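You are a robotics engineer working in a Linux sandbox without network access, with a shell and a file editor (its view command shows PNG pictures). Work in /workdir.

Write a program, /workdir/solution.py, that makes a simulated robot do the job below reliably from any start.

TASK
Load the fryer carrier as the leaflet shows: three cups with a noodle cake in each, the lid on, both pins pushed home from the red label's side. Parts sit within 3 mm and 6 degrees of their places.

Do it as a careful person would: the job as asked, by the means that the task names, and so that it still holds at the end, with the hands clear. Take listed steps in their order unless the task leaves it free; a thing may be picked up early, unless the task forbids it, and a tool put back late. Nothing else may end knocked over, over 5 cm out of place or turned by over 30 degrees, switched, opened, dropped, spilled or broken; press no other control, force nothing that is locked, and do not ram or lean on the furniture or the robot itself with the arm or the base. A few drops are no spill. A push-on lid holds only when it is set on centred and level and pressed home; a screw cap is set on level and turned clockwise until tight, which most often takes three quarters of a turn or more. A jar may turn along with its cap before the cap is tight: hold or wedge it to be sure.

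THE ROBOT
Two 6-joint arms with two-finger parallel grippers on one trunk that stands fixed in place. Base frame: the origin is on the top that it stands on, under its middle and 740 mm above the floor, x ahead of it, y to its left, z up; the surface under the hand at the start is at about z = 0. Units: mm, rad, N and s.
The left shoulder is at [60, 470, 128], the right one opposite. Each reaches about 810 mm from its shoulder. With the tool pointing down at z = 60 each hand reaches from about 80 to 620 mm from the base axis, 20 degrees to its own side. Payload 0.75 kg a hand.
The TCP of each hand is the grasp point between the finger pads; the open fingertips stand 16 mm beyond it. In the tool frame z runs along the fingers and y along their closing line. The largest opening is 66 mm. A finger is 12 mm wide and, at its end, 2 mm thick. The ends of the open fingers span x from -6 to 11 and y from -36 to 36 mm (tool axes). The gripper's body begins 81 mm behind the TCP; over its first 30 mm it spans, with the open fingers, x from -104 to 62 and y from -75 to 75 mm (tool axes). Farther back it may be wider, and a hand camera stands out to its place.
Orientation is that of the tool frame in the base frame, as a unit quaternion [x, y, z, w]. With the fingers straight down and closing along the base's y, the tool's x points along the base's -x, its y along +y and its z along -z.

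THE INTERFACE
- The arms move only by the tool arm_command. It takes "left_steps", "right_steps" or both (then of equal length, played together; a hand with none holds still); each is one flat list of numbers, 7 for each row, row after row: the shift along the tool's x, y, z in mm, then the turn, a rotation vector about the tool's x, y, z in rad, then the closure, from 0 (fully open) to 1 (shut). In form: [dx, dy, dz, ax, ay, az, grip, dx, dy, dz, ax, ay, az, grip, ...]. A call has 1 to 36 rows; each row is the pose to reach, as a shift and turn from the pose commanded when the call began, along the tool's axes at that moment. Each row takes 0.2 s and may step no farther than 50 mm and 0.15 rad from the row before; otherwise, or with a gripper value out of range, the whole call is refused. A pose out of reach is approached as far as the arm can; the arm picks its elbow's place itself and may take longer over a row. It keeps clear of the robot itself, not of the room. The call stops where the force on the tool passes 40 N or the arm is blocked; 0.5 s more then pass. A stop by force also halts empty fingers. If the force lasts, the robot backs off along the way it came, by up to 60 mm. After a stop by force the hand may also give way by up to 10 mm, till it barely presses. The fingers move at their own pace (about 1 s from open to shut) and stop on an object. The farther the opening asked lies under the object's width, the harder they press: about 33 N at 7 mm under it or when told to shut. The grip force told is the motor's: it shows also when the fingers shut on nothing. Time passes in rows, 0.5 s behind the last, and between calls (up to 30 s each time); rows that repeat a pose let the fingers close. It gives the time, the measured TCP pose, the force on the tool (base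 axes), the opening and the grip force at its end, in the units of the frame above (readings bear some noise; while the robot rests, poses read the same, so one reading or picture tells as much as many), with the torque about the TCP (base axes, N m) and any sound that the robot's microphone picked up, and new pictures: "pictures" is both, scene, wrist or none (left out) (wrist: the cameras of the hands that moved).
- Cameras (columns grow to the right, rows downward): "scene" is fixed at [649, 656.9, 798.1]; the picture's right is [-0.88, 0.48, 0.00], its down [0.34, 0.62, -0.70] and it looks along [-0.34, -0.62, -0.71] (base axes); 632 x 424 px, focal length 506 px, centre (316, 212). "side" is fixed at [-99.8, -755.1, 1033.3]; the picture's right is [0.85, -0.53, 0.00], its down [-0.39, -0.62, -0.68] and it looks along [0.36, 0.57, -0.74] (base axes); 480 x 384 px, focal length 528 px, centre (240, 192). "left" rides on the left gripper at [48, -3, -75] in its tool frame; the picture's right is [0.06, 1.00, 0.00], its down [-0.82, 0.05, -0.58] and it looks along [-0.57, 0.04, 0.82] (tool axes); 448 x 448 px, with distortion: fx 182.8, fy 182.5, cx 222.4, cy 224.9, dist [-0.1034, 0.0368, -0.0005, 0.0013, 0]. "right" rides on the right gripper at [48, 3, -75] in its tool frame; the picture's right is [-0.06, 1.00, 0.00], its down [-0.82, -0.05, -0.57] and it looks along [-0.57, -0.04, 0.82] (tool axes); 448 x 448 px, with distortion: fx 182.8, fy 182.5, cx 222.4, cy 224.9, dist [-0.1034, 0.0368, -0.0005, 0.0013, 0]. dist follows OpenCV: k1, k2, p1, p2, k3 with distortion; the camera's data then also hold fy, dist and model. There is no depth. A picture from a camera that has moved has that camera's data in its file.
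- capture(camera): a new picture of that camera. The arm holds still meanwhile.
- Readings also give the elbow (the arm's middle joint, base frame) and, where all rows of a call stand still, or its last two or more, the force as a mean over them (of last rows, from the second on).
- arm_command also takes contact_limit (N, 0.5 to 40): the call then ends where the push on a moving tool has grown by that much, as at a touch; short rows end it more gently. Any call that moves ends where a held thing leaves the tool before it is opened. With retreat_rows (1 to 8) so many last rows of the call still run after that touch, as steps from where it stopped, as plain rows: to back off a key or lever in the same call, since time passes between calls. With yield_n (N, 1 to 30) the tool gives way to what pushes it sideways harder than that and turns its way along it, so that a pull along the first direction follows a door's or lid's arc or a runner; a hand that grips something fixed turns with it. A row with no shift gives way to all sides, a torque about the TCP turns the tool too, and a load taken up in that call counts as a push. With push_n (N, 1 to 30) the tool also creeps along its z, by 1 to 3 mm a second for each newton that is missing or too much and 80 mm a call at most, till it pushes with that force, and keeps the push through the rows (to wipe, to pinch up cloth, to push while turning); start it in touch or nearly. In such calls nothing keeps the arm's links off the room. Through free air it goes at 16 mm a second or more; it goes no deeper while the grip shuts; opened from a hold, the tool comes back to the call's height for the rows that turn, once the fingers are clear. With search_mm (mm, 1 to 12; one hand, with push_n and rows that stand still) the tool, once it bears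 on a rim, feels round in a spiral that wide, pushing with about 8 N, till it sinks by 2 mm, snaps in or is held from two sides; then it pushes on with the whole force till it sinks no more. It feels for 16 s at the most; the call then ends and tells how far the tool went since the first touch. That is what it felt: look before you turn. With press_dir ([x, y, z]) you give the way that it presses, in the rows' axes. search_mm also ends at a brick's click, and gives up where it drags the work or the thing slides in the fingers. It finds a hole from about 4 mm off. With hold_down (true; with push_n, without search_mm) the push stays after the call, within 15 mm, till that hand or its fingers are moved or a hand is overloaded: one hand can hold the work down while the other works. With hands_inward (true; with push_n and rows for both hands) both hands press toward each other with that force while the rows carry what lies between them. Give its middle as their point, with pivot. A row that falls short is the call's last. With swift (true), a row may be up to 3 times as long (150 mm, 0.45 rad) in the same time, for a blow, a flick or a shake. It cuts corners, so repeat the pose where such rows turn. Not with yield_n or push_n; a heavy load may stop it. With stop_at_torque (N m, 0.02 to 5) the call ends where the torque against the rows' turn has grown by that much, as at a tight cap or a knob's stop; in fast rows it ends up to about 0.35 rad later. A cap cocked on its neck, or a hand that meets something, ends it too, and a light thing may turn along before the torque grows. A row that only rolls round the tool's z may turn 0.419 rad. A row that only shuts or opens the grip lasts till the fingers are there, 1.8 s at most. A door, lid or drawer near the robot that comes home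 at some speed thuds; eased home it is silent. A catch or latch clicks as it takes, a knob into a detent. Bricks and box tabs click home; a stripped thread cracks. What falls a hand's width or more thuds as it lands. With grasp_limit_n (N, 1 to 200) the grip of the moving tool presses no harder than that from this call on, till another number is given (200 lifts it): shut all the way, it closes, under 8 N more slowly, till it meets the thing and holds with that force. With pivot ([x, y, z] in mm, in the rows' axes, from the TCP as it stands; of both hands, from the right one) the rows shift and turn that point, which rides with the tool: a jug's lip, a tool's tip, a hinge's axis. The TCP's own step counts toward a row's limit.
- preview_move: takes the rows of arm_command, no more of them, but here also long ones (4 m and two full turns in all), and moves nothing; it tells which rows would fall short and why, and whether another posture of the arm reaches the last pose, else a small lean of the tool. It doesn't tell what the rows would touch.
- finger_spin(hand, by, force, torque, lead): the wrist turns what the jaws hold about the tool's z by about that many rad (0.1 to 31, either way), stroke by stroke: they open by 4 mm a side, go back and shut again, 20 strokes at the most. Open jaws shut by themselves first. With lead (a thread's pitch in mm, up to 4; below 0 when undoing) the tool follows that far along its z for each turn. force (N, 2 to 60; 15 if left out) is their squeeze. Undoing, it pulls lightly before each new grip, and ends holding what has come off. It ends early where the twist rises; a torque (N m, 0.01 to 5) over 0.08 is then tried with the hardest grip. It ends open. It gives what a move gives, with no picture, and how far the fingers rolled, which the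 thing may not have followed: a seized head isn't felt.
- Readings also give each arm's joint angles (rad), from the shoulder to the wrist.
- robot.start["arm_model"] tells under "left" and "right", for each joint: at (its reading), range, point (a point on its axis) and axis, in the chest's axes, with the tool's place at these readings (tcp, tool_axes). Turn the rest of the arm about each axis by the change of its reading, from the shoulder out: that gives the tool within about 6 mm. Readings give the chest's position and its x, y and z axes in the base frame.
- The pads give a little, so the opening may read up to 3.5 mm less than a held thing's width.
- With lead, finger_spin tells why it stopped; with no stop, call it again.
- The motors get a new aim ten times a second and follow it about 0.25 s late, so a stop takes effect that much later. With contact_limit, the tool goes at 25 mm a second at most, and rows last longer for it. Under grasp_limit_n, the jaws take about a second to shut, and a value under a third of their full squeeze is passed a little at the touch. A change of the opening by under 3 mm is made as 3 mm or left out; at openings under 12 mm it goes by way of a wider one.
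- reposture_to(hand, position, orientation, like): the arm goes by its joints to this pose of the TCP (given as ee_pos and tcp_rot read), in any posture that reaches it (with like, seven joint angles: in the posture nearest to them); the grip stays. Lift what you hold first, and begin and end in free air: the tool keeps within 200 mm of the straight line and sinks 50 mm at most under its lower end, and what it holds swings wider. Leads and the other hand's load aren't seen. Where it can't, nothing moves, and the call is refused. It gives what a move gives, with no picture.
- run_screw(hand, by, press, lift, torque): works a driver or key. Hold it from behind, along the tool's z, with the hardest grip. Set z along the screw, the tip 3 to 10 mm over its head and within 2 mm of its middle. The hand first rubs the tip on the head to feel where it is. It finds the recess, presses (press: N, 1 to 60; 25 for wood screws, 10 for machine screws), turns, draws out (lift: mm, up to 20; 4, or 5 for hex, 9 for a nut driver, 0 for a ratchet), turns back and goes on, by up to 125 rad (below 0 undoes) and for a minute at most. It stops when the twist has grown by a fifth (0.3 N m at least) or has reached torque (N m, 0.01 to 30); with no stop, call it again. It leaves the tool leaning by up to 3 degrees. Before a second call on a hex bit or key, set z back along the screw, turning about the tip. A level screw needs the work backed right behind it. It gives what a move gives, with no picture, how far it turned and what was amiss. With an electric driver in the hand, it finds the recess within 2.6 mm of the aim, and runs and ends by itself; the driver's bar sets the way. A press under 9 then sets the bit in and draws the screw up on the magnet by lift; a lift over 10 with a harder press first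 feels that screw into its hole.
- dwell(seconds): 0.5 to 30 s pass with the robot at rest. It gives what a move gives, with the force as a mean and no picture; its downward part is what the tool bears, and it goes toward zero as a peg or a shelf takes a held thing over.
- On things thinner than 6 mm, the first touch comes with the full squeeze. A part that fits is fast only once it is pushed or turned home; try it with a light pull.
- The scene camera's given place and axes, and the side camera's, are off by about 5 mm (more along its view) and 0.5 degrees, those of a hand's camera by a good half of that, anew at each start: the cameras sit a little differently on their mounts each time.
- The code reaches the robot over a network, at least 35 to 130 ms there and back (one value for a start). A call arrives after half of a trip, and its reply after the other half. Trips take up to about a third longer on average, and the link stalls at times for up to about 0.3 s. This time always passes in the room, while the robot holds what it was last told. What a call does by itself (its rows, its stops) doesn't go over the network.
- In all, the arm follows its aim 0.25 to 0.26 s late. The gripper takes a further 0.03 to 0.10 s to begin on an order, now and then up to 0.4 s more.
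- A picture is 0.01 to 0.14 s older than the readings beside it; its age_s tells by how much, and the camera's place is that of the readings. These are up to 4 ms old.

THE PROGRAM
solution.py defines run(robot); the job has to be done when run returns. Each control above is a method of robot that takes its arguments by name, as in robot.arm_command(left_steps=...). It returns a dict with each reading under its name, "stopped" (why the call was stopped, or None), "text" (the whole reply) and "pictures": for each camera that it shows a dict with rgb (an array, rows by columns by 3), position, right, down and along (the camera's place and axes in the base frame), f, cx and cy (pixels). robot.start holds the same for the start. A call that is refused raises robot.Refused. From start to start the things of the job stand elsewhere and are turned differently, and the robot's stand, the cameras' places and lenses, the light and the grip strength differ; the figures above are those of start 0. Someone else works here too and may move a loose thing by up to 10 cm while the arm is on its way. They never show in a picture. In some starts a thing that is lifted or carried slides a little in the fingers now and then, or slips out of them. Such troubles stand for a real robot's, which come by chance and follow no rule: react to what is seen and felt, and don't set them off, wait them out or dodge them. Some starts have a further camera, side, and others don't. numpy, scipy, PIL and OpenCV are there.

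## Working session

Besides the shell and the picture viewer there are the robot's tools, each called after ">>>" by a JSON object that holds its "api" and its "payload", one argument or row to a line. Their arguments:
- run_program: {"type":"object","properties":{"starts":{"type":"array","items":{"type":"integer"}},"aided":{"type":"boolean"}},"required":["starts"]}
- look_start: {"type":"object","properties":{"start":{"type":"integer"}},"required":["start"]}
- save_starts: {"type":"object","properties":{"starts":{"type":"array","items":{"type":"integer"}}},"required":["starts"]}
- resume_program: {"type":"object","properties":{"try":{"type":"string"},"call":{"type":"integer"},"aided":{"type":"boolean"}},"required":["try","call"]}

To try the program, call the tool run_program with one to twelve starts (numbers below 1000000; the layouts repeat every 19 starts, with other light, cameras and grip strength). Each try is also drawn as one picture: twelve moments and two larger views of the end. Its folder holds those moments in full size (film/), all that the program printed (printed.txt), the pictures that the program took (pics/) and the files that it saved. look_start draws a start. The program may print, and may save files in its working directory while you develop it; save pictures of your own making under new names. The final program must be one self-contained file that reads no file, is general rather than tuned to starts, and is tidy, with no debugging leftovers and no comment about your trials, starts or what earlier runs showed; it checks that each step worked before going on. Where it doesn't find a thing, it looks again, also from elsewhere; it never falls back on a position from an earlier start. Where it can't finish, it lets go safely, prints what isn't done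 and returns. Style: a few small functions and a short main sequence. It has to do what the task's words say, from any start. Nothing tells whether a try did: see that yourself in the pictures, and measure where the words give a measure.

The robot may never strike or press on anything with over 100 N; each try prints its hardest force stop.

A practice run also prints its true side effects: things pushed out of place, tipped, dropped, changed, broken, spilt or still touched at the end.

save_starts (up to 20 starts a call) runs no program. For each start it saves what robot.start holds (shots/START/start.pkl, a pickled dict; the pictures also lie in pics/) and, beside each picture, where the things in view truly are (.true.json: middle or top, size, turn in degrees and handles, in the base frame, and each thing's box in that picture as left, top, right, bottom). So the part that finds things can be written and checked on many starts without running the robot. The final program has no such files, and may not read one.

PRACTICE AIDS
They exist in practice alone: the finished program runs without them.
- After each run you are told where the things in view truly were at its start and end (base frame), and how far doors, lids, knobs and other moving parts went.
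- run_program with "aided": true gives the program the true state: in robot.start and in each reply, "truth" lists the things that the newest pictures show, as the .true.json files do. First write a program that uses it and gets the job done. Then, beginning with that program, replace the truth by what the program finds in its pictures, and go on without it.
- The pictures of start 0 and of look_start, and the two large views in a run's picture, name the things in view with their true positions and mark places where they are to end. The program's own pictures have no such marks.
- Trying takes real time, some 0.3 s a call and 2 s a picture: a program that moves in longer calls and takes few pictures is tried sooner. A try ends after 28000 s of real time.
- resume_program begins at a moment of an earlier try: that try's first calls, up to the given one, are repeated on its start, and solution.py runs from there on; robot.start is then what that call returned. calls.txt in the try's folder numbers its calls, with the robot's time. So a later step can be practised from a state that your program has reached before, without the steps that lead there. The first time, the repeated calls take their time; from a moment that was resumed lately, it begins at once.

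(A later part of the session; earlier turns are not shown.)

```bash
cd /workdir && ls && wc -l src/*.py && cat build.sh && cat src/p0_geometry.py src/p1_shapes.py
```

```text
a1.py
a2.py
a3.py
a4.py
a5.py
a6.py
a7.py
a8.py
b1.py
b2.py
b3.py
b4.py
b5.py
build.sh
cams6.pkl
cf.py
ck.py
cl.py
col.py
cov.py
crop.py
cs.py
dev.py
drop.py
ds.py
e1.py
ex2.py
exp.py
fits.pkl
fr.pkl
fr1.py
fr2.pkl
fr3.py
gc.pkl
gf.pkl
id1.py
id2.py
id3.py
id4.py
kin.py
lag.pkl
lg.sh
map.py
mem.py
mock.py
mon.sh
o1.txt
o2.txt
off.py
ov
pics
pins.py
plan_test.py
pt2.py
pt3.py
pt4.py
pv.py
pz.py
replay.py
res.py
restart.off
runs
rv.py
shots
slips.py
sol_006.py
sol_007.py
solution.py
src
start0
stop.py
sub.py
sv.py
tools.py
tr.py
v
vis.py
w2.py
ys.py
yv.py
   89 src/p0_geometry.py
  219 src/p1_shapes.py
  197 src/p2_view.py
   76 src/p3_belief.py
  179 src/p4_arm.py
  167 src/p5_cell.py
  161 src/p6_search.py
  267 src/p7_moves.py
  376 src/p8_job.py
 1731 total
#!/bin/bash
cd /workdir; cat src/p*.py "$@" > solution.py; python3 -c "import ast;ast.parse(open('solution.py').read())"
"""Load the fryer carrier: three cups, a cake in each, the lid, both pins.

Every part is a wire model that is fitted to the edges in the pictures. The fits feed one
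Kalman filter, which holds the parts' places and the errors of the arms and their cameras.
Units are mm and rad; poses are 4 x 4 matrices.
"""
import collections
import copy
import functools
import itertools

import cv2
import numpy as np
from numpy.linalg import inv, norm
from scipy.ndimage import maximum_filter
from scipy.spatial.distance import cdist
from scipy.spatial.transform import Rotation

RANDOM = np.random.default_rng(0)


class Setback(Exception):
    """A step did not work out."""


def cheapest(options):
    """The option with the lowest cost, which is its first item."""
    return min(options, key=lambda option: option[0], default=(np.inf, None))


# ---------------------------------------------------------------- poses

def frame(shift=(0, 0, 0), turn=(0, 0, 0)):
    pose = np.eye(4)
    pose[:3, :3] = cv2.Rodrigues(np.array(turn, float))[0]
    pose[:3, 3] = shift
    return pose


def flat(x, y, z=0, yaw=0):
    return frame((x, y, z), (0, 0, yaw))


def twist(step):
    return frame(step[:3], step[3:])


def turn_of(pose):
    return Rotation.from_matrix(pose[:3, :3]).as_rotvec()


def step_of(pose):
    return np.r_[pose[:3, 3], turn_of(pose)]


def gap_between(pose, start):
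    """Shift and turn from start to pose, in the outer frame's axes."""
    return np.r_[pose[:3, 3] - start[:3, 3], turn_of(pose @ inv(start))]


def carry(pose, points):
    return np.asarray(points) @ pose[:3, :3].T + pose[:3, 3]


def raised(pose, height):
    return flat(0, 0, height) @ pose


def yaw_of(pose):
    return np.arctan2(pose[1, 0], pose[0, 0])


def spread(shift, degrees):
    """Covariance of a pose that is unsure by so many mm and degrees along and about each axis."""
    return np.diag(np.r_[np.broadcast_to(shift, 3), np.radians(np.broadcast_to(degrees, 3))] ** 2)


def moved_spread(pose, cov):
    """A covariance of steps in a thing's own frame, as one of steps in the outer frame."""
    turn = pose[:3, :3]
    change = np.block([[turn, np.cross(pose[:3, 3], turn.T).T], [np.zeros((3, 3)), turn]])
    return change @ cov @ change.T


def hand_down(point, yaw, pitch=0):
    """Fingers down at a point, the camera looking along yaw, the tips swung forward by pitch."""
    return flat(*point, yaw) @ frame(turn=(0, np.pi - pitch, 0))


# ---------------------------------------------------------------- shapes
# An outline is an array of short strokes: the middle of each, then its direction times its length.

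WELLS, POSTS = (-68, 0, 68), (-112, 112)
FLOOR, DECK, POST_TOP, HOLE = 7.6, 23, 79.4, 67.5
CUP_HEIGHT, CAKE_HEIGHT, PIN_HEAD, PIN_TIP, DISH_FLOOR = 46, 36, 12, 46, 4
RIM, SHANK = FLOOR + CUP_HEIGHT, PIN_TIP - PIN_HEAD
FINGER = np.array([(15.4, 20.9, -23.4), (8.4, 0.27, 16.1), (-1.55, 0.07, 15.4), (-27, 7.1, -53.9)])


def path(corners, stroke=3.0):
    parts = []
    for a, b in itertools.pairwise(np.array(corners, float)):
        count = max(1, round(norm(b - a) / stroke))
        middles = a + np.outer((np.arange(count) + 0.5) / count, b - a)
        parts.append(np.c_[middles, np.tile((b - a) / count, (count, 1))])
    return np.vstack(parts)


def rectangle(x, y, z, half_x, half_y, stroke=3.0):
    signs = ((1, 1), (1, -1), (-1, -1), (-1, 1), (1, 1))
    return path([(x + a * half_x, y + b * half_y, z) for a, b in signs], stroke)


def circle(centre, radius, axis=(0, 0, 1), count=56):
    u = np.cross(axis, (0, 1, 0)) / norm(axis)
    v = np.cross(axis, u) / norm(axis)
    angle = np.arange(count)[:, None] * 2 * np.pi / count
    return np.c_[centre + radius * (np.cos(angle) * u + np.sin(angle) * v),
                 2 * np.pi * radius / count * (np.cos(angle) * v - np.sin(angle) * u)]


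def flanks(a, b, radius, eye, end_radius=None):
    """The two lines that bound a rod as seen from eye."""
    a, b = np.array(a, float), np.array(b, float)
    axis = (b - a) / norm(b - a)
    toward = eye - a - axis * ((eye - a) @ axis)
    cos = min(radius / norm(toward), 0.99)
    toward /= norm(toward)
    sides = [cos * toward + s * np.sqrt(1 - cos ** 2) * np.cross(axis, toward) for s in (-1, 1)]
    return np.vstack([path([a + radius * s, b + (end_radius or radius) * s], 2.5) for s in sides])


def rod(a, b, radius, eye):
    parts = [flanks(a, b, radius, eye)]
    for end, outward in ((a, np.subtract(a, b)), (b, np.subtract(b, a))):
        rim = circle(np.array(end), radius, outward, round(2 * radius))
        sight = eye - rim[:, :3]
        parts.append(rim[(sight @ outward > 0) | ((sight * (rim[:, :3] - end)).sum(1) > 0)])
    return np.vstack(parts)


def block(x, y, half_x, half_y, low, high):
    return (x - half_x, y - half_y, low), (x + half_x, y + half_y, high)


def drum(radius, low, high, x=0, y=0):
    return [block(x, y, radius * np.cos(a), radius * np.sin(a), low, high) for a in (0.3, 0.62, 0.95, 1.27)]


def hidden(points, eye, blocks, margin):
    """Which points have one of the blocks, grown by margin, between them and the eye."""
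    blocks = np.array(blocks, float)[:, :, None]
    sight = eye - points + 1e-9
    a, b = (blocks[:, 0] - margin - points) / sight, (blocks[:, 1] + margin - points) / sight
    enter, leave = np.minimum(a, b).max(2), np.maximum(a, b).min(2)
    return ((leave > np.maximum(enter, 0)) & (enter < 1)).any(0)


def distance_to(points, blocks, axes=3):
    """How far each point lies from the nearest block; with two axes, as seen from above."""
    points, blocks = points[:, :axes], np.array(blocks, float)[:, :, None, :axes]
    beyond = np.maximum(blocks[:, 0] - points, points - blocks[:, 1])
    return (norm(np.maximum(beyond, 0), axis=2) + np.minimum(beyond.max(2), 0)).min(0)


def corners_of(blocks, spacing=35):
    grids = [itertools.product(*[np.linspace(a, b, int((b - a) / spacing) + 2) for a, b in zip(*one)])
             for one in blocks]
    return np.array([point for grid in grids for point in grid])


def unhidden(outline, eye, blocks):
    return outline[~hidden(outline[:, :3], eye, blocks, -0.15)]


CARRIER_BODY = [block(0, 0, 42, 130, FLOOR - 3, FLOOR), block(0, 0, 42, 104.2, FLOOR, DECK),
                *[block(0, y, 8, 8, FLOOR, POST_TOP - 4.2) for y in POSTS],
                *[block(0, y, 5.1, 5.1, FLOOR, POST_TOP) for y in POSTS]]
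CARRIER_HANDLE = [block(80, 0, 38, 42, 10, 35), block(133, 0, 22, 12, 27, 67), block(170, 0, 20, 12, 48, 86)]
KNOB = [block(0, 0, 7.7, 28.7, 4, 31)]
HAND = [block(0, 0, 12, 25, -20, 16), block(0, 0, 28, 45, -81, -20), block(0, 0, 65, 75, -220, -81)]


def carrier_outline(eye):
    """x runs from the label's side to the handle, y along the wells."""
    plate = rectangle(0, 0, FLOOR, 42, 130)
    parts = [plate[abs(plate[:, 1]) > 104], rectangle(0, 0, DECK, 42, 104.2),
             rod((116.4, 0, 38), (183.3, 0, 75.7), 12.1, eye)]
    parts += [circle(np.array((0, y, DECK)), 28.6) for y in WELLS]
    for y in POSTS:
        side = np.sign(y)
        parts += [rectangle(0, y, POST_TOP, 5.1, 5.1, 2), rectangle(0, y, POST_TOP - 4.2, 8, 8, 2),
                  flanks((42, 40 * side, 13), (73.5, 40 * side, 13), 2, eye),
                  flanks((73.5, 40 * side, 13), (116.4, 12 * side, 38), 2, eye)]
        for x in (-8, 8):
            parts.append(circle(np.array((x, y, HOLE)), 3.3, (1, 0, 0), 14))
            parts += [path([(x, y + d, FLOOR), (x, y + d, POST_TOP - 4.2)]) for d in (-8, 8)]
    return unhidden(np.vstack(parts), eye, CARRIER_BODY)


def facing(ring, eye):
    return (ring[:, :2] * (eye[:2] - ring[:, :2])).sum(1) > 0


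def cup_outline(eye):
    rim, foot = circle(np.array((0, 0, CUP_HEIGHT)), 28.1), circle(np.array((0, 0, 1.5)), 27.3)
    parts = [rim[facing(rim, eye) | (eye[2] > CUP_HEIGHT)], foot[facing(foot, eye) | (eye[2] < 0)]]
    if eye[2] > CUP_HEIGHT + 5:
        floor = circle(np.array((0, 0, 3.5)), 24.8)
        through_top = floor[:, :2] + (eye[:2] - floor[:, :2]) * (CUP_HEIGHT - 3.5) / (eye[2] - 3.5)
        parts += [circle(np.array((0, 0, CUP_HEIGHT)), 25.8), floor[norm(through_top, axis=1) < 24.5]]
    if norm(eye[:2]) > 35:
        parts.append(flanks((0, 0, 3), (0, 0, 42), 28.1, eye))
    return np.vstack(parts)


def cake_outline(eye):
    """Only what bounds the cake against its ground: it has no sharp edges of its own."""
    top, foot = circle(np.array((0, 0, 32)), 23), circle(np.array((0, 0, 2.5)), 21)
    near = facing(top, eye)
    sides = [flanks((0, 0, 2.5), (0, 0, 32), 21, eye, 23)] if near.any() else []
    return np.vstack([top[near != (eye[2] > 32)], foot[near != (eye[2] < 2.5)], *sides])


def lid_outline(eye):
    """y runs along the lid."""
    parts = [rectangle(0, 0, 4, 31.9, 129), rectangle(0, 0, 4, 24.6, 93.8), rectangle(0, 0, 31, 7.7, 28.7, 2),
             rectangle(0, 0, 5.5, 7.7, 28.7, 2), *[rectangle(0, y, 4, 9, 9, 2) for y in POSTS]]
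    parts += [path([(x, y, 5.5), (x, y, 31)]) for x in (-7.7, 7.7) for y in (-28.7, 28.7)]
    return unhidden(np.vstack(parts), eye, KNOB)


def pin_outline(eye):
    """x runs from the middle of the eight-sided head to the tip."""
    angle = np.pi / 8 + np.arange(9) * np.pi / 4
    corner = 9.6 * np.c_[0 * angle, np.cos(angle), np.sin(angle)]
    shown = ((eye - corner[:8]) * (corner[:8] + corner[1:])).sum(1) > 0
    half = np.array((PIN_HEAD - 0.3, 0, 0))
    shank = np.vstack([flanks(half, (PIN_TIP - 5, 0, 0), 2.7, eye),
                       flanks((PIN_TIP - 5, 0, 0), (PIN_TIP, 0, 0), 2.7, eye, 0.8),
                       path([(PIN_TIP, -0.8, 0), (PIN_TIP, 0.8, 0)])])
    parts = [unhidden(shank, eye, [block(0, 0, PIN_HEAD, 8, -8, 8)])]
    for k in range(8):
        if shown[k] or shown[k - 1]:
            parts.append(path([corner[k] - half, corner[k] + half], 2.5))
        parts += [path(corner[k:k + 2] + s * half, 2.5) for s in (-1, 1) if shown[k] != (s * eye[0] > PIN_HEAD)]
    return np.vstack(parts)


def dish_outline(eye):
    return rectangle(0, 0, 16, 124, 94, 6)


def leaflet_outline(eye):
    return path([(-96, -210, 0), (-96, 210, 0), (39, 210, 265), (39, -210, 265), (-96, -210, 0)], 8)


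def finger_outline(gap):
    ridge, tip, heel, root = FINGER
    one = path([0.6 * ridge + 0.4 * tip, tip, heel, 0.15 * heel + 0.85 * root], 1.5) + (0, gap / 2, 0, 0, 0, 0)
    return np.vstack([one, one * (1, -1, 1, 1, -1, 1)])


@functools.cache
def hand_points(gap):
    """Points on the outside of the gripper, in its tool frame."""
    ridge, tip, heel, root = FINGER
    rims = path([(27, 30, -50), ridge, (11, 2.5, 16), (-6, 2.5, 16), (-12, 20, -23), (-27, 30, -54)], 8)
    one = np.vstack([rims, path([(25, 7, -45), tip, heel, root], 8)])[:, :3] + (0, gap / 2, 0)
    body = corners_of([((-104, -75, -111), (62, 75, -81)), ((30, -22, -95), (70, 22, -65))], 22)
    return np.vstack([one, one * (1, -1, 1), body])


class Kind:
    """A sort of thing. It looks the same at so many turns round its upright; mark is a point of its colour."""

    def __init__(self, name, outline, blocks, turns, mark=(0, 0, 0), colour=None, rest=0.0):
        self.name, self.outline, self.blocks, self.turns = name, outline, blocks, turns
        self.mark, self.colour, self.rest = np.array(mark, float), colour, rest
        self.layer = "yellow" if outline is cake_outline else "plain"
        self.points = corners_of(blocks)
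        self.radius = norm(self.points, axis=1).max()

    def resting(self, tilt=0.0):
        """Its pose on the table; a round thing may be tilted onto its side or its top."""
        if not tilt:
            return flat(0, 0, self.rest)
        half, radius = self.points[:, 2].max() / 2, norm(self.points[:, :2], axis=1).max()
        return frame((0, 0, radius if tilt == LYING else half), (0, tilt, 0)) @ flat(0, 0, -half)

    def yaws(self, tilt, spacing):
        """Turns round the upright in which it looks different."""
        turns = 1 if tilt == LYING else self.turns
        return np.arange(0, 2 * np.pi / turns, spacing) if turns < ROUND else [0]


ROUND, LYING = 24, np.pi / 2
CARRIER = Kind("carrier", carrier_outline, CARRIER_BODY + CARRIER_HANDLE, 1, (150, 0, 57), "red")
CUP = Kind("cup", cup_outline, drum(28, 0, CUP_HEIGHT), ROUND, (0, 0, 23))
CAKE = Kind("cake", cake_outline, drum(22.5, 0, CAKE_HEIGHT), ROUND, (0, 0, 18), "yellow")
LID = Kind("lid", lid_outline, KNOB + [block(0, 0, 32, 129, 0, 4)], 2, (0, 0, 22), "red")
PIN = Kind("pin", pin_outline, [block(0, 0, PIN_HEAD, 9, -9, 9), block(29, 0, 17, 2.7, -2.7, 2.7)], 1,
           colour="yellow", rest=9)
DISH = Kind("dish", dish_outline, [block(0, 0, 125, 95, 0, 3), *[block(x, 0, 3, 95, 0, 16) for x in (-122, 122)],
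                                   *[block(0, y, 125, 3, 0, 16) for y in (-92, 92)]], 2)
LEAFLET = Kind("leaflet", leaflet_outline,
               [block(z / 3.9, 0, 96 - z / 3.9, 210, z, z + 27) for z in range(0, 260, 27)], 1)
```

```bash
cd /workdir && cat src/p2_view.py src/p3_belief.py
```

```text
# ---------------------------------------------------------------- pictures

GOOD = 0.5


def given_pose(picture):
    pose = np.eye(4)
    pose[:3] = np.array([picture[key] for key in ("right", "down", "along", "position")]).T
    return twist(step_of(pose))


def white_balance(picture):
    """Gains that turn the table, the greenest of what a camera sees on its plane, into a set grey."""
    view = View(picture)
    points = carry(inv(view.given), [(x, y, 0) for x in range(100, 550, 10) for y in range(-450, 450, 10)])
    cells = view.cells(points[view.shows(points)])
    greenness = -view.lab()[cells][:, 1]
    return 165 / np.median(picture["rgb"][cells][greenness >= np.percentile(greenness, 60)], axis=0)


class View:
    """One picture, and fits of outlines to its edges. Poses here are in the camera's frame."""

    def __init__(self, picture, arm=None, gains=1.0, hands=()):
        self.picture, self.arm, self.hands, self.given = picture, arm, hands, given_pose(picture)
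        self.size = np.array(picture["rgb"].shape[1::-1])
        self.gains = gains / max(np.max(gains), 1)
        self.joints = arm.joints if arm else None
        self.masked = self.finger_mask() if arm else np.zeros(self.size[::-1], bool)

    def camera(self, state=None):
        return self.arm.tool(self.joints, state) @ self.arm.mount(state) if self.arm else self.given

    def project(self, points):
        lens = self.picture
        depth = np.maximum(points[..., 2], 1)
        x, y = points[..., 0] / depth, points[..., 1] / depth
        k1, k2, p1, p2 = (float(k) for k in lens.get("dist", np.zeros(5))[:4])
        r = np.minimum(x * x + y * y, 6)
        bulge = 1 + k1 * r + k2 * r * r
        u = lens["f"] * (x * bulge + 2 * p1 * x * y + p2 * (r + 2 * x * x)) + lens["cx"]
        v = lens.get("fy", lens["f"]) * (y * bulge + 2 * p2 * x * y + p1 * (r + 2 * y * y)) + lens["cy"]
        return np.stack([u, v], -1)

    def cells(self, points):
        """Rows and columns of the points' pixels; what is outside lands on the border."""
        pixel = np.clip(self.project(points) + 0.5, 0, self.size - 1).astype(int)
        return pixel[..., 1], pixel[..., 0]

    def shows(self, points):
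        pixel = self.project(points)
        inside = (points[..., 2] > 15) & (pixel > 3).all(-1) & (pixel < self.size - 4).all(-1)
        return inside & ~self.masked[self.cells(points)]

    def finger_mask(self):
        mask = np.zeros(self.size[::-1], np.uint8)
        mask[340:] = 1
        ridge, tip, heel, root = FINGER
        blade = [tip, heel, root, (10, 40, -65), 1.4 * ridge - 0.4 * tip, tip]
        knuckle = [root, (26, 7, -42), (26, 30, -42), (28, 33, -52), (25, 50, -65), root]
        for corners, side in itertools.product((blade, knuckle), (-1, 1)):
            points = (path(corners)[:, :3] + (0, self.arm.gap / 2, 0)) * (1, side, 1)
            pixels = self.project(carry(inv(self.arm.mount()), points))
            cv2.fillPoly(mask, [np.clip(pixels, -2000, 2000).astype(np.int32)], 1)
        return cv2.dilate(mask, np.ones((9, 9), np.uint8)) > 0

    def lab(self, gains=1.0):
        return cv2.cvtColor(np.float32(self.picture["rgb"] / 255 * gains), cv2.COLOR_RGB2Lab)

    def colour(self, name):
        """From 0 to 1: how yellow, as noodles and brass are, or how red each pixel is."""
        light, a, b = cv2.split(cv2.GaussianBlur(self.lab(self.gains), (0, 0), 0.7))
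        strength = b - 0.6 * abs(a - 4) if name == "yellow" else 0.5 * (a - abs(b - 0.5 * a)) - 4
        return np.clip((strength / (light + 25) - 0.025) / 0.17, 0, 1)

    @functools.lru_cache(4)
    def gradients(self, layer):
        if layer == "yellow":
            solid = cv2.morphologyEx(self.colour(layer), cv2.MORPH_CLOSE, np.ones((5, 5), np.uint8))
            image = cv2.GaussianBlur(cv2.merge([solid * 30] * 3), (0, 0), 2)
        else:
            image = cv2.GaussianBlur(self.lab() * np.float32([1, 2, 1.2]), (0, 0), 0.6)
        return [cv2.Sobel(image, cv2.CV_32F, k, 1 - k, scale=1 / 8) for k in (1, 0)]

    @functools.lru_cache(2)
    def edges(self, layer):
        """For each pixel and each of 12 directions: how much an edge runs through it."""
        gx, gy = self.gradients(layer)
        xx, xy, yy = (cv2.GaussianBlur(g.sum(2), (0, 0), 0.7) for g in (gx * gx, gx * gy, gy * gy))
        angle, size = np.arctan2(2 * xy, xx - yy) / 2, np.sqrt(np.hypot(xx - yy, 2 * xy))
        v, u = np.indices(size.shape, np.float32)
        beside = [cv2.remap(size, u + s * np.cos(angle), v + s * np.sin(angle), cv2.INTER_LINEAR) for s in (-1, 1)]
        edge = (size >= np.maximum(*beside)) * (size > 0.7) * ~self.masked * size ** 2 / (size ** 2 + 4)
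        away = angle[..., None] - np.arange(12, dtype=np.float32) * np.pi / 12
        return edge[..., None] * np.exp(5 * np.cos(2 * away) - 5)

    @functools.lru_cache(4)
    def edge_map(self, layer, blur):
        """The same for edges that run nearby, beyond mere clutter."""
        near = np.tanh(cv2.GaussianBlur(self.edges(layer), (0, 0), blur) * 3 * blur)
        near -= 0.7 * near.mean(2, keepdims=True) + 0.1
        near[self.masked] = near[[0, -1]] = near[:, [0, -1]] = 0
        return near

    def strokes(self, pose, outline):
        """The strokes in the picture: points, pixels, normals, lengths, and how a step moves them."""
        points = carry(pose, outline[:, :3])
        pixels = self.project(points)
        along = (self.project(points + 0.05 * outline[:, 3:] @ pose[:3, :3].T) - pixels) / 0.05
        lengths = norm(along, axis=1) + 1e-9
        normals = np.c_[-along[:, 1], along[:, 0]] / lengths[:, None]
        slope = np.stack([((self.project(points + 0.05 * e) - pixels) * normals).sum(1) / 0.05
                          for e in np.eye(3)], 1)
        return points, pixels, normals, np.minimum(lengths, 6), np.c_[slope, np.cross(points, slope)]

    def edges_across(self, layer, pixels, normals, span):
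        """Offsets and strengths of the edges that each normal crosses."""
        offsets = np.arange(-span, span + 0.1, 0.5)
        across = 0
        for aside in (-1.2, 0, 1.2):
            at = (pixels + aside * normals[:, ::-1] * (1, -1))[:, None] + offsets[:, None] * normals[:, None]
            gx, gy = (cv2.remap(g, at.astype(np.float32), None, cv2.INTER_CUBIC) for g in self.gradients(layer))
            across = across + (gx * normals[:, None, :1] + gy * normals[:, None, 1:]) / 3
        size = norm(across, axis=2)
        a, b, c = size[:, :-2], size[:, 1:-1], size[:, 2:]
        peak = (b > a) & (b >= c) & (b > 0.6)
        return offsets[1:-1] + peak * (a - c) / np.minimum(a - 2 * b + c, -1e-6) / 4, peak * b ** 2 / (b ** 2 + 4)

    def rough_poses(self, outline, layer, guess, cov):
        """The best few poses of a random search around the guess."""
        outline = outline[self.shows(carry(guess, outline[:, :3]))]
        if len(outline) < 10:
            return []
        points, _, normals, _, slopes = self.strokes(guess, outline[::1 + len(outline) // 220])
        direction = np.round(np.arctan2(normals[:, 1], normals[:, 0]) / np.pi * 12).astype(int) % 12
        motion, prior = slopes.T @ slopes / len(slopes), inv(cov)

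        def merit(steps, blur):
            turned = points @ Rotation.from_rotvec(steps[:, 3:]).as_matrix().transpose(0, 2, 1)
            cells = self.cells((turned + steps[:, None, :3]).astype(np.float32))
            return self.edge_map(layer, blur)[(*cells, direction)].mean(1) - 0.004 * (steps @ prior * steps).sum(1)

        steps, seeds = RANDOM.multivariate_normal(np.zeros(6), cov, 3000), [np.zeros(6)]
        for step in steps[np.argsort(-merit(steps, 4))[:300]]:
            if len(seeds) < 12 and all((step - seed) @ motion @ (step - seed) > 9 for seed in seeds):
                seeds.append(step)
        seeds = np.array(seeds)
        for blur in (4, 4, 2.5, 2.5, 2.5, 1.5, 1.5, 1.5):
            scatter = np.linalg.cholesky(inv(motion * 8 / blur ** 2 + 4 * prior))
            trials = seeds[:, None] + RANDOM.normal(size=(len(seeds), 50, 6)) @ scatter.T
            trials[:, 0] = seeds
            merits = merit(trials.reshape(-1, 6), blur).reshape(len(seeds), -1)
            seeds = trials[np.arange(len(seeds)), merits.argmax(1)]
        return [twist(seeds[k]) @ guess for k in np.argsort(-merits.max(1))[:3]]

    def polish(self, outline_at, layer, pose, guess, cov):
        fit, prior = Fit(guess), inv(cov)
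        ragged = 2.2 * self.picture["f"] / norm(guess[:3, 3]) if layer == "yellow" else 0
        for blur in np.hypot((2, 1.4, 1, 0.8, 0.8), ragged):
            outline = outline_at(pose)
            outline = outline[self.shows(carry(pose, outline[:, :3]))]
            if len(outline) < 10:
                return Fit(guess)
            _, pixels, normals, lengths, slopes = self.strokes(pose, outline)
            offsets, strengths = self.edges_across(layer, pixels, normals, int(3 * blur + 2))
            step, so_far = np.zeros(6), step_of(pose @ inv(guess))
            for _ in range(6):
                pull = strengths * np.exp(-0.5 * ((offsets - (slopes @ step)[:, None]) / blur) ** 2)
                total = pull.sum(1) + 1e-9
                support = total / (total + 0.25)
                weighed = slopes.T * support * lengths / (20 * blur ** 2)
                fit.information, evidence = weighed @ slopes, weighed @ ((pull * offsets).sum(1) / total)
                step = np.linalg.solve(4 * fit.information + prior, 4 * evidence - prior @ so_far)
            pose = twist(step) @ pose
        so_far = step_of(pose @ inv(guess))
        fit.pose, fit.evidence = pose, evidence - fit.information @ step
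        fit.length, fit.score = lengths.sum(), support @ lengths / lengths.sum()
        fit.merit = fit.score - 0.004 * so_far @ prior @ so_far
        return fit

    def fit(self, outline_at, layer, guess, cov):
        """Fit an outline, given as a function of the pose, near a guess of known covariance."""
        starts = [guess] + self.rough_poses(outline_at(guess), layer, guess, cov)
        return max((self.polish(outline_at, layer, pose, guess, cov) for pose in starts), key=lambda f: f.merit)


class Fit:
    """A fitted pose, the share of the outline that lies on edges, and what the edges tell of the pose."""

    def __init__(self, pose):
        self.pose, self.score, self.merit, self.length = pose, 0.0, -1.0, 0.0
        self.information, self.evidence = np.zeros((6, 6)), np.zeros(6)

    def __bool__(self):
        return bool(self.score > GOOD and self.length > 35)


# ---------------------------------------------------------------- what is known

class Belief:
    """A Kalman filter over the errors of the arms and the places of the things."""

    def __init__(self):
        self.state, self.cov = np.zeros(0), np.zeros((0, 0))

    def add(self, mean, deviation):
        slot = len(self.state) + np.arange(len(mean))
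        self.state, self.cov = np.r_[self.state, mean], np.pad(self.cov, (0, len(mean)))
        self.loosen(slot, deviation)
        return slot

    def loosen(self, slot, deviation):
        self.cov[slot, slot] += np.square(deviation)

    def reset(self, slot, mean):
        self.state[slot] = mean
        self.cov[slot] = self.cov[:, slot] = 0

    def slopes(self, seen, slots, state):
        """How the pose that seen(state) predicts moves with the state."""
        back, slopes = inv(seen(state)), np.zeros((6, len(state)))
        for k in slots:
            slopes[:, k] = step_of(seen(state + 1e-3 * (np.arange(len(state)) == k)) @ back) / 1e-3
        return slopes

    def expected_spread(self, seen, slots, noise):
        slopes = self.slopes(seen, slots, self.state)
        return slopes @ self.cov @ slopes.T + noise

    def learn(self, seen, slots, noise, fit):
        state = self.state
        for _ in range(3):
            slopes = self.slopes(seen, slots, state)
            expected = slopes @ self.cov @ slopes.T + noise
            surprise = step_of(fit.pose @ inv(seen(state))) + slopes @ (state - self.state)
            gain = self.cov @ slopes.T @ inv(fit.information @ expected + np.eye(6))
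            state = self.state + gain @ (fit.information @ surprise + fit.evidence)
        cov = self.cov - gain @ fit.information @ slopes @ self.cov
        self.state, self.cov = state, (cov + cov.T) / 2


class Thing:
    """A thing that rests on its own, rides in a hand, or sits in the carrier."""

    def __init__(self, belief, kind):
        self.belief, self.kind = belief, kind
        self.slot = belief.add(np.zeros(3), np.zeros(3))
        self.found, self.holder, self.seat = False, None, None
        self.tilt, self.ground, self.dropped = 0.0, 0.0, False

    def put(self, spot, shift, degrees, tilt=0.0):
        """Take it to rest at a spot, which is a level pose on its ground."""
        self.found, self.holder, self.tilt, self.ground = True, None, tilt, spot[2, 3]
        self.belief.reset(self.slot, (*spot[:2, 3], yaw_of(spot)))
        self.loosen(shift, degrees)

    def loosen(self, shift, degrees):
        self.belief.loosen(self.slot, (shift, shift, np.radians(degrees) * (len(self.kind.yaws(self.tilt, 1)) > 1)))

    def attach(self, holder, seat):
        self.found, self.holder, self.seat = True, holder, seat

    def lose(self):
        self.found, self.holder = False, None

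    def spot(self, state=None):
        x, y, yaw = (self.belief.state if state is None else state)[self.slot]
        return flat(x, y, self.ground, yaw)

    def pose(self, state=None):
        return self.holder.pose() @ self.seat if self.holder else self.spot(state) @ self.kind.resting(self.tilt)
```

```bash
cd /workdir && cat src/p4_arm.py src/p5_cell.py
```

```text
# ---------------------------------------------------------------- arms

JOINTS = [0, 1, 3, 4, 5, 6]
STRETCH = 585
OPEN = 66.0


class Arm:
    """Kinematics with the learnt errors, and moves that allow for the joints' friction."""

    def __init__(self, cell, side):
        self.cell, self.side, self.belief = cell, side, cell.belief
        model, chest = cell.reply["arm_model"][side], np.array(cell.reply["chest position"])
        self.zero = np.array(model["at"])[JOINTS]
        self.limits = np.array(model["range"])[JOINTS] + (0.1, -0.1)
        self.pivots = np.array(model["point"])[JOINTS] + chest
        self.axes = np.array([axis / norm(axis) for axis in np.array(model["axis"])[JOINTS]])
        self.rest = frame(model["tcp"] + chest, turn_of(np.array(model["tool_axes"]).T))
        self.shoulder, self.wrist_length = self.pivots[1], norm(self.rest[:3, 3] - self.pivots[4])
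        self.given_mount = inv(self.chain(self.joints)[0]) @ given_pose(cell.reply["pictures"][side])
        degrees = np.radians([1, 1.2, 1.2, 3, 3, 3] + [0.35] * 6 + [0.4] * 3)
        self.slot = self.belief.add(np.zeros(21), np.r_[degrees, 3, 3, 3, np.radians([0.3] * 3)])
        self.play, self.opening, self.load, self.bracing = np.zeros(6), OPEN, None, False
        self.grasped, self.troubled = None, []

    @property
    def joints(self):
        return np.array(self.cell.reply[self.side + "_joint angles"])[JOINTS]

    @property
    def gap(self):
        return self.cell.reply[self.side + "_finger_gap"]

    def chain(self, joints):
        """The ideal arm's tool pose, its Jacobian, and a point on each joint's axis."""
        pose, axes, pivots = np.eye(4), [], []
        for axis, pivot, angle in zip(self.axes, self.pivots, joints - self.zero):
            axes.append(pose[:3, :3] @ axis)
            pivots.append(carry(pose, pivot))
            joint = frame(turn=axis * angle)
            joint[:3, 3] = pivot - joint[:3, :3] @ pivot
            pose = pose @ joint
        pose = pose @ self.rest
        return pose, np.vstack([np.cross(axes, pose[:3, 3] - pivots).T, np.transpose(axes)]), pivots

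    def error(self, joints, state=None):
        """How far the joints truly stand from their readings: offset, scale and sag."""
        learnt = (self.belief.state if state is None else state)[self.slot]
        error = learnt[:6] + learnt[6:12] * (joints - (1, 0.3, 1.3, 0, 1.5, 0.5))
        error[[1, 2, 4]] += learnt[12:15] * np.sin(np.cumsum(joints[[1, 2, 4]]))
        return error

    def tool(self, joints, state=None):
        return self.chain(joints + self.error(joints, state))[0]

    def pose(self):
        return self.tool(self.joints)

    def mount(self, state=None):
        return self.given_mount @ twist((self.belief.state if state is None else state)[self.slot[15:]])

    def hull(self, joints, gap):
        """Spheres around the hand and the forearm: a centre and a radius each."""
        tool, _, pivots = self.chain(joints + self.error(joints))
        hand = carry(tool, hand_points(round(gap)))
        links = path([pivots[2], pivots[4], carry(tool, (0, 0, -115))], 35)[:, :3]
        return np.vstack([np.c_[hand, np.zeros(len(hand))], np.c_[links, np.full(len(links), 42)]])

    def stretch(self, pose):
        return norm(carry(pose, (0, 0, -self.wrist_length)) - self.shoulder)

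    def bearing(self, point):
        return np.arctan2(point[1] - self.shoulder[1], point[0] - self.shoulder[0])

    def lean_into_reach(self, pose):
        """The pose with its fingers swung outward just enough to be reached."""
        bearing = self.bearing(pose[:3, 3])
        axis = np.array((np.sin(bearing), -np.cos(bearing), 0))
        for lean in np.radians(np.arange(0, 60, 0.5)):
            leaning = frame(turn=axis * lean) @ pose
            leaning[:3, 3] = pose[:3, 3]
            if self.stretch(leaning) <= STRETCH:
                return leaning
        return pose

    def solve(self, pose, near=None):
        """Joint readings that bring the tool to the pose, or None."""
        pose = self.lean_into_reach(pose)
        joints = np.array((self.bearing(pose[:3, 3]) * self.axes[0, 2], 0.2, 1.4, 0, 1.5, 0))
        if near is None:
            joints[5] = step_of(inv(self.chain(joints)[0]) @ pose)[5] * np.sign(self.chain(joints)[1][5, 5]) * -1
        else:
            joints = near + self.error(near)
        for _ in range(25):
            reached, jacobian, _ = self.chain(joints)
            step = np.linalg.solve(jacobian, gap_between(pose, reached))
            joints = joints + step * min(1, 0.4 / (abs(step).max() + 1e-12))
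            if abs(step).max() < 1e-4:
                if near is None:
                    joints[5] = (joints[5] + np.pi) % (2 * np.pi) - np.pi
                joints = joints - self.error(joints - self.error(joints))
                return joints if (joints > self.limits[:, 0]).all() and (joints < self.limits[:, 1]).all() else None
        return None

    def softness(self, joints):
        """How far the command lies beyond the joints: by their sag, and either way by their friction."""
        lever = abs(self.chain(joints)[1][2, 1]) / 300
        return np.array([(0, 15 - 17 * lever, 0, 0, -4, 0), (2.2, 6.5 + 7.5 * lever, 8, 2.5, 3.5, 3.5)]) / 1000

    def send(self, rows, **options):
        closure = float(np.clip(1 - self.opening / OPEN, 0, 1))
        numbers = [float(number) for row in rows for number in (*row, closure)]
        self.cell.moved_last = self
        self.cell.reply = self.cell.robot.arm_command(**{self.side + "_steps": numbers}, **options)
        return self.cell.reply["stopped"]

    def follow(self, course, **options):
        """Run through joint readings, a row each."""
        while course:
            start = before = self.joints
            play, (sag, friction) = self.play, self.softness(start)
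            back, rows = inv(self.chain(start + sag + play * friction)[0]), []
            while course and len(rows) < 34 and (not rows or norm(rows[-1][3:]) < 2.4):
                joints, course = course[0], course[1:]
                play, (sag, friction) = np.clip(play + (joints - before) / 0.0012, -1, 1), self.softness(joints)
                target = step_of(back @ self.chain(joints + sag + play * friction)[0])
                last, before = rows[-1] if rows else np.zeros(6), joints
                parts = int(max(norm((target - last)[:3]) / 48, norm((target - last)[3:]) / 0.145)) + 1
                rows += list(np.linspace(last, target, parts + 1)[1:])
            stopped = self.send(rows + rows[-1:], **options)
            moved, short = self.joints - start, (before - self.joints) / friction
            slid = (abs(moved) > 0.0025) & (moved * play > 0)
            self.play = np.clip(play + short * np.where(slid, 0.4, 1), -1, 1)
            self.belief.loosen(self.slot[:6], np.radians(0.06) * np.sqrt(abs(moved)))
            if stopped:
                self.play = np.zeros(6)
                raise Setback(f"the {self.side} arm {stopped}")

    def slide(self, pose, pace=12.0, **options):
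        """Go straight to the pose, by pace mm a row."""
        start, course = self.pose(), [self.joints]
        way = gap_between(pose, start)
        count = int(max(norm(way[:3]) / pace, norm(way[3:]) / 0.1)) + 1
        for share in np.arange(1, count + 1) / count:
            between = frame(turn=share * way[3:]) @ start
            between[:3, 3] = start[:3, 3] + share * way[:3]
            course.append(self.solve(between, course[-1]))
            if course[-1] is None:
                raise Setback("the way is out of reach")
        self.follow(course[1:], **options)

    def settle(self, pose, within, tries=8, point=(0, 0, 0)):
        """Go to the pose until a point of the tool is off by less than within, given along each base axis."""
        pose = self.lean_into_reach(pose)
        for _ in range(tries):
            miss = carry(pose, point) - carry(self.pose(), point)
            if norm(miss / within) < 1 and norm(gap_between(pose, self.pose())[3:]) < 0.025:
                return True
            self.slide(pose)
        return False

    def rise(self, height, pace=15.0):
        """Go straight up to a height."""
        pose = raised(self.pose(), height - self.pose()[2, 3])
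        for _ in range(3):
            if self.pose()[2, 3] < height - 12:
                self.slide(pose, pace)

    def wiggle(self, radius):
        """Go round a small level circle, keeping whatever push the hand has."""
        pose, angles = self.pose(), np.linspace(0, 2 * np.pi, 10)
        poses = [flat(radius * np.cos(a), radius * np.sin(a)) @ pose for a in angles] + [pose]
        self.follow([joints for pose in poses if (joints := self.solve(pose, self.joints)) is not None])

    def set_fingers(self, opening, force=200):
        self.opening = opening
        self.send([np.zeros(6)] * 4, grasp_limit_n=force)


# ---------------------------------------------------------------- the robot and its table

CRUISE, DRAWN_IN = 165, (-0.45, 2.0, 1.59)


def fit_noise(kind, pose):
    """What a fit may be off by although the outline lies on the edges. A cake's size tells little of its distance."""
    noise = spread(0.3, 0.1) + moved_spread(pose, spread((0.1, 0.1, 0.4), (0.2, 0.2, 0.05)))
    if kind is CAKE:
        sight = np.r_[carry(pose, (0, 0, CAKE_HEIGHT / 2)), 0, 0, 0]
        noise += 0.04 * np.outer(sight, sight) + moved_spread(pose, spread(1.0, (3, 3, 0)))
    if kind in (DISH, LEAFLET):
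        noise += moved_spread(pose, spread(4, 1.5))
    return noise


def room_between(spheres, others):
    """The room between two arms' hulls, less a margin."""
    return (cdist(spheres[:, :3], others[:, :3]) - spheres[:, 3:] - others[:, 3]).min() - 15


class Cell:
    """The robot, its latest reply, and the things around it."""

    def __init__(self, robot):
        self.robot, self.reply, self.belief = robot, robot.start, Belief()
        self.arms = [Arm(self, side) for side in ("left", "right")]
        self.fixed_cameras = [name for name in ("scene", "side") if name in robot.start["pictures"]]
        self.gains = {name: white_balance(picture) for name, picture in robot.start["pictures"].items()}
        self.fixtures = drum(44, 0, 85) + drum(25, 0, 800)
        for arm in self.arms:
            self.fixtures += drum(105, 0, 22, *arm.shoulder[:2]) + drum(70, 0, 90, *arm.shoulder[:2])
        kinds = [CARRIER, LEAFLET, LID, DISH, *[CAKE] * 3, *[CUP] * 3, *[PIN] * 2]
        self.things = [Thing(self.belief, kind) for kind in kinds]
        self.carrier, self.carrier_drawn, self.moved_last = self.things[0], False, self.arms[0]

    def known(self, kind=None):
        return [thing for thing in self.things if thing.found and kind in (None, thing.kind)
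                and (thing.holder is not self.carrier or self.carrier.found)]

    def missing(self, kind):
        return [thing for thing in self.things if thing.kind is kind and not thing.found]

    def other(self, arm):
        return self.arms[arm is self.arms[0]]

    def nearest_arm(self, pose):
        return min(self.arms, key=lambda arm: norm(pose[:3, 3] - arm.shoulder))

    def capture(self, camera):
        arm = camera if isinstance(camera, Arm) else None
        name = arm.side if arm else camera
        hands = [other.pose() for other in self.arms if other is not arm]
        return View(self.robot.capture(camera=name)["pictures"][name], arm, self.gains[name], hands)

    def outline_of(self, thing, view):
        """The thing's outline as a function of its pose in the view, less what other things hide."""
        camera = view.camera()
        others = [(inv(other.pose()) @ camera, other.kind.blocks) for other in self.known() if other is not thing]
        others += [(inv(hand) @ camera, HAND) for hand in view.hands]

        def outline_at(pose):
            outline = thing.kind.outline(inv(pose)[:3, 3])
            for to_other, blocks in others:
                outline = outline[~hidden(carry(to_other @ pose, outline[:, :3]), to_other[:3, 3], blocks, 1.0)]
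            return outline
        return outline_at

    def observe(self, view, thing, shift=4, degrees=2):
        """Fit a loose thing that may have moved by so much, and learn from the fit if it is good."""
        def seen(state):
            return inv(view.camera(state)) @ thing.pose(state)

        slots, guess = np.r_[view.arm.slot, thing.slot], seen(self.belief.state)
        noise = fit_noise(thing.kind, guess)
        still = self.belief.expected_spread(seen, slots, noise)
        moved = still + moved_spread(inv(view.camera()) @ thing.spot(), spread((shift, shift, 0), (0, 0, degrees)))
        fit = view.fit(self.outline_of(thing, view), thing.kind.layer, guess, moved)
        if fit:
            told = fit.information @ step_of(fit.pose @ inv(guess)) + fit.evidence
            if told @ (inv(inv(moved) + fit.information) - inv(inv(still) + fit.information)) @ told > 10:
                thing.loosen(2 * shift, 2 * degrees)
            self.belief.learn(seen, slots, noise, fit)
        return fit

    def measure(self, view, thing, pose, cov):
        """Fit a thing near a pose in the base frame; returns the fitted pose and its score."""
        camera = view.camera()
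        guess = inv(camera) @ pose
        moved, noise = moved_spread(guess, cov), fit_noise(thing.kind, guess)
        fit = view.fit(self.outline_of(thing, view), thing.kind.layer, guess, moved + noise)
        step = moved @ inv(moved + noise) @ step_of(fit.pose @ inv(guess))
        return camera @ twist(step) @ guess, fit.score if fit.length > 60 else 0.0

    def clearance(self, spheres, ignore=(), axes=3):
        """The least room between some spheres and what stands on the table or sits in the carrier."""
        points, radii = spheres[:, :3], spheres[:, 3]
        rooms = [60, (distance_to(points, self.fixtures, axes) - radii).min()]
        for thing in self.known():
            local = carry(inv(thing.pose()), points)
            near = (norm(local, axis=1) - radii).min() < thing.kind.radius + 60
            if near and thing not in ignore and thing.holder not in self.arms:
                rooms.append((distance_to(local, thing.kind.blocks, axes) - radii).min())
        return min(rooms)

    def room_for(self, kind, pose, ignore=()):
        """The room around a thing's footprint."""
        points = carry(pose, kind.points)
        return self.clearance(np.c_[points, np.zeros(len(points))], ignore, 2)

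    def room_on(self, arm, course):
        """The least room that the arm and its load have along a course of joint readings."""
        other, rooms = self.other(arm), []
        for joints in course:
            spheres = arm.hull(joints, arm.gap)
            if arm.load:
                load = carry(arm.tool(joints) @ arm.load.seat, arm.load.kind.points)
                spheres = np.vstack([spheres, np.c_[load, np.zeros(len(load))]])
            rooms += [self.clearance(spheres), room_between(spheres, other.hull(other.joints, other.gap))]
        return min(rooms)

    def travel(self, arm, pose):
        """Go over the things to a pose high above the table, drawing in as far as the way needs."""
        arm.rise(CRUISE - 10, 25)
        start, goal = arm.joints, arm.solve(pose)
        if goal is None:
            raise Setback("a place is out of reach")
        sweep = abs(goal - start)
        count = int(max(sweep[:3].max() / 0.06, (sweep[5] + sweep[0]) / 0.11, sweep.max() / 0.11)) + 2
        shares = (1 - np.cos(np.arange(1, count + 1) / count * np.pi)) / 2
        enough = min(20, self.room_on(arm, [start, goal]) - 3)
        options = []
        for draw_in in (min(0.3, 0.3 * sweep[0]), 0.5, 0.8, 1):
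            course = [start + share * (goal - start) for share in shares]
            for joints, share in zip(course, shares):
                joints[[1, 2, 4]] += draw_in * np.sin(np.pi * share) * (DRAWN_IN - joints[[1, 2, 4]])
            options.append((self.room_on(arm, course[::2]), course))
            if options[-1][0] > enough:
                break
        arm.follow(max(options, key=lambda option: option[0])[1])

    def park(self, arm):
        pose = hand_down((arm.shoulder[0] + 250, arm.shoulder[1], 230), 0)
        if norm(gap_between(pose, arm.pose())[:3]) > 40:
            self.travel(arm, pose)

    def go_above(self, arm, pose):
        """Bring the arm over a pose, with the other arm out of the way unless it holds the carrier."""
        if not self.other(arm).bracing:
            self.park(self.other(arm))
        self.travel(arm, raised(pose, max(CRUISE - pose[2, 3], 0)))


def find_fingers(cell, arm, view):
    """Learn where the camera sits on the hand from the fingers' outline."""
    def seen(state):
        return inv(arm.mount(state))

    view.masked[:] = False
    outline, noise = finger_outline(arm.gap), spread(0.3, 0.02)
    cov = cell.belief.expected_spread(seen, arm.slot, noise)
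    fit = view.fit(lambda pose: outline, "plain", seen(None), cov)
    if fit.score > 0.65:
        cell.belief.learn(seen, arm.slot, noise, fit)
    return fit.score > 0.65
```

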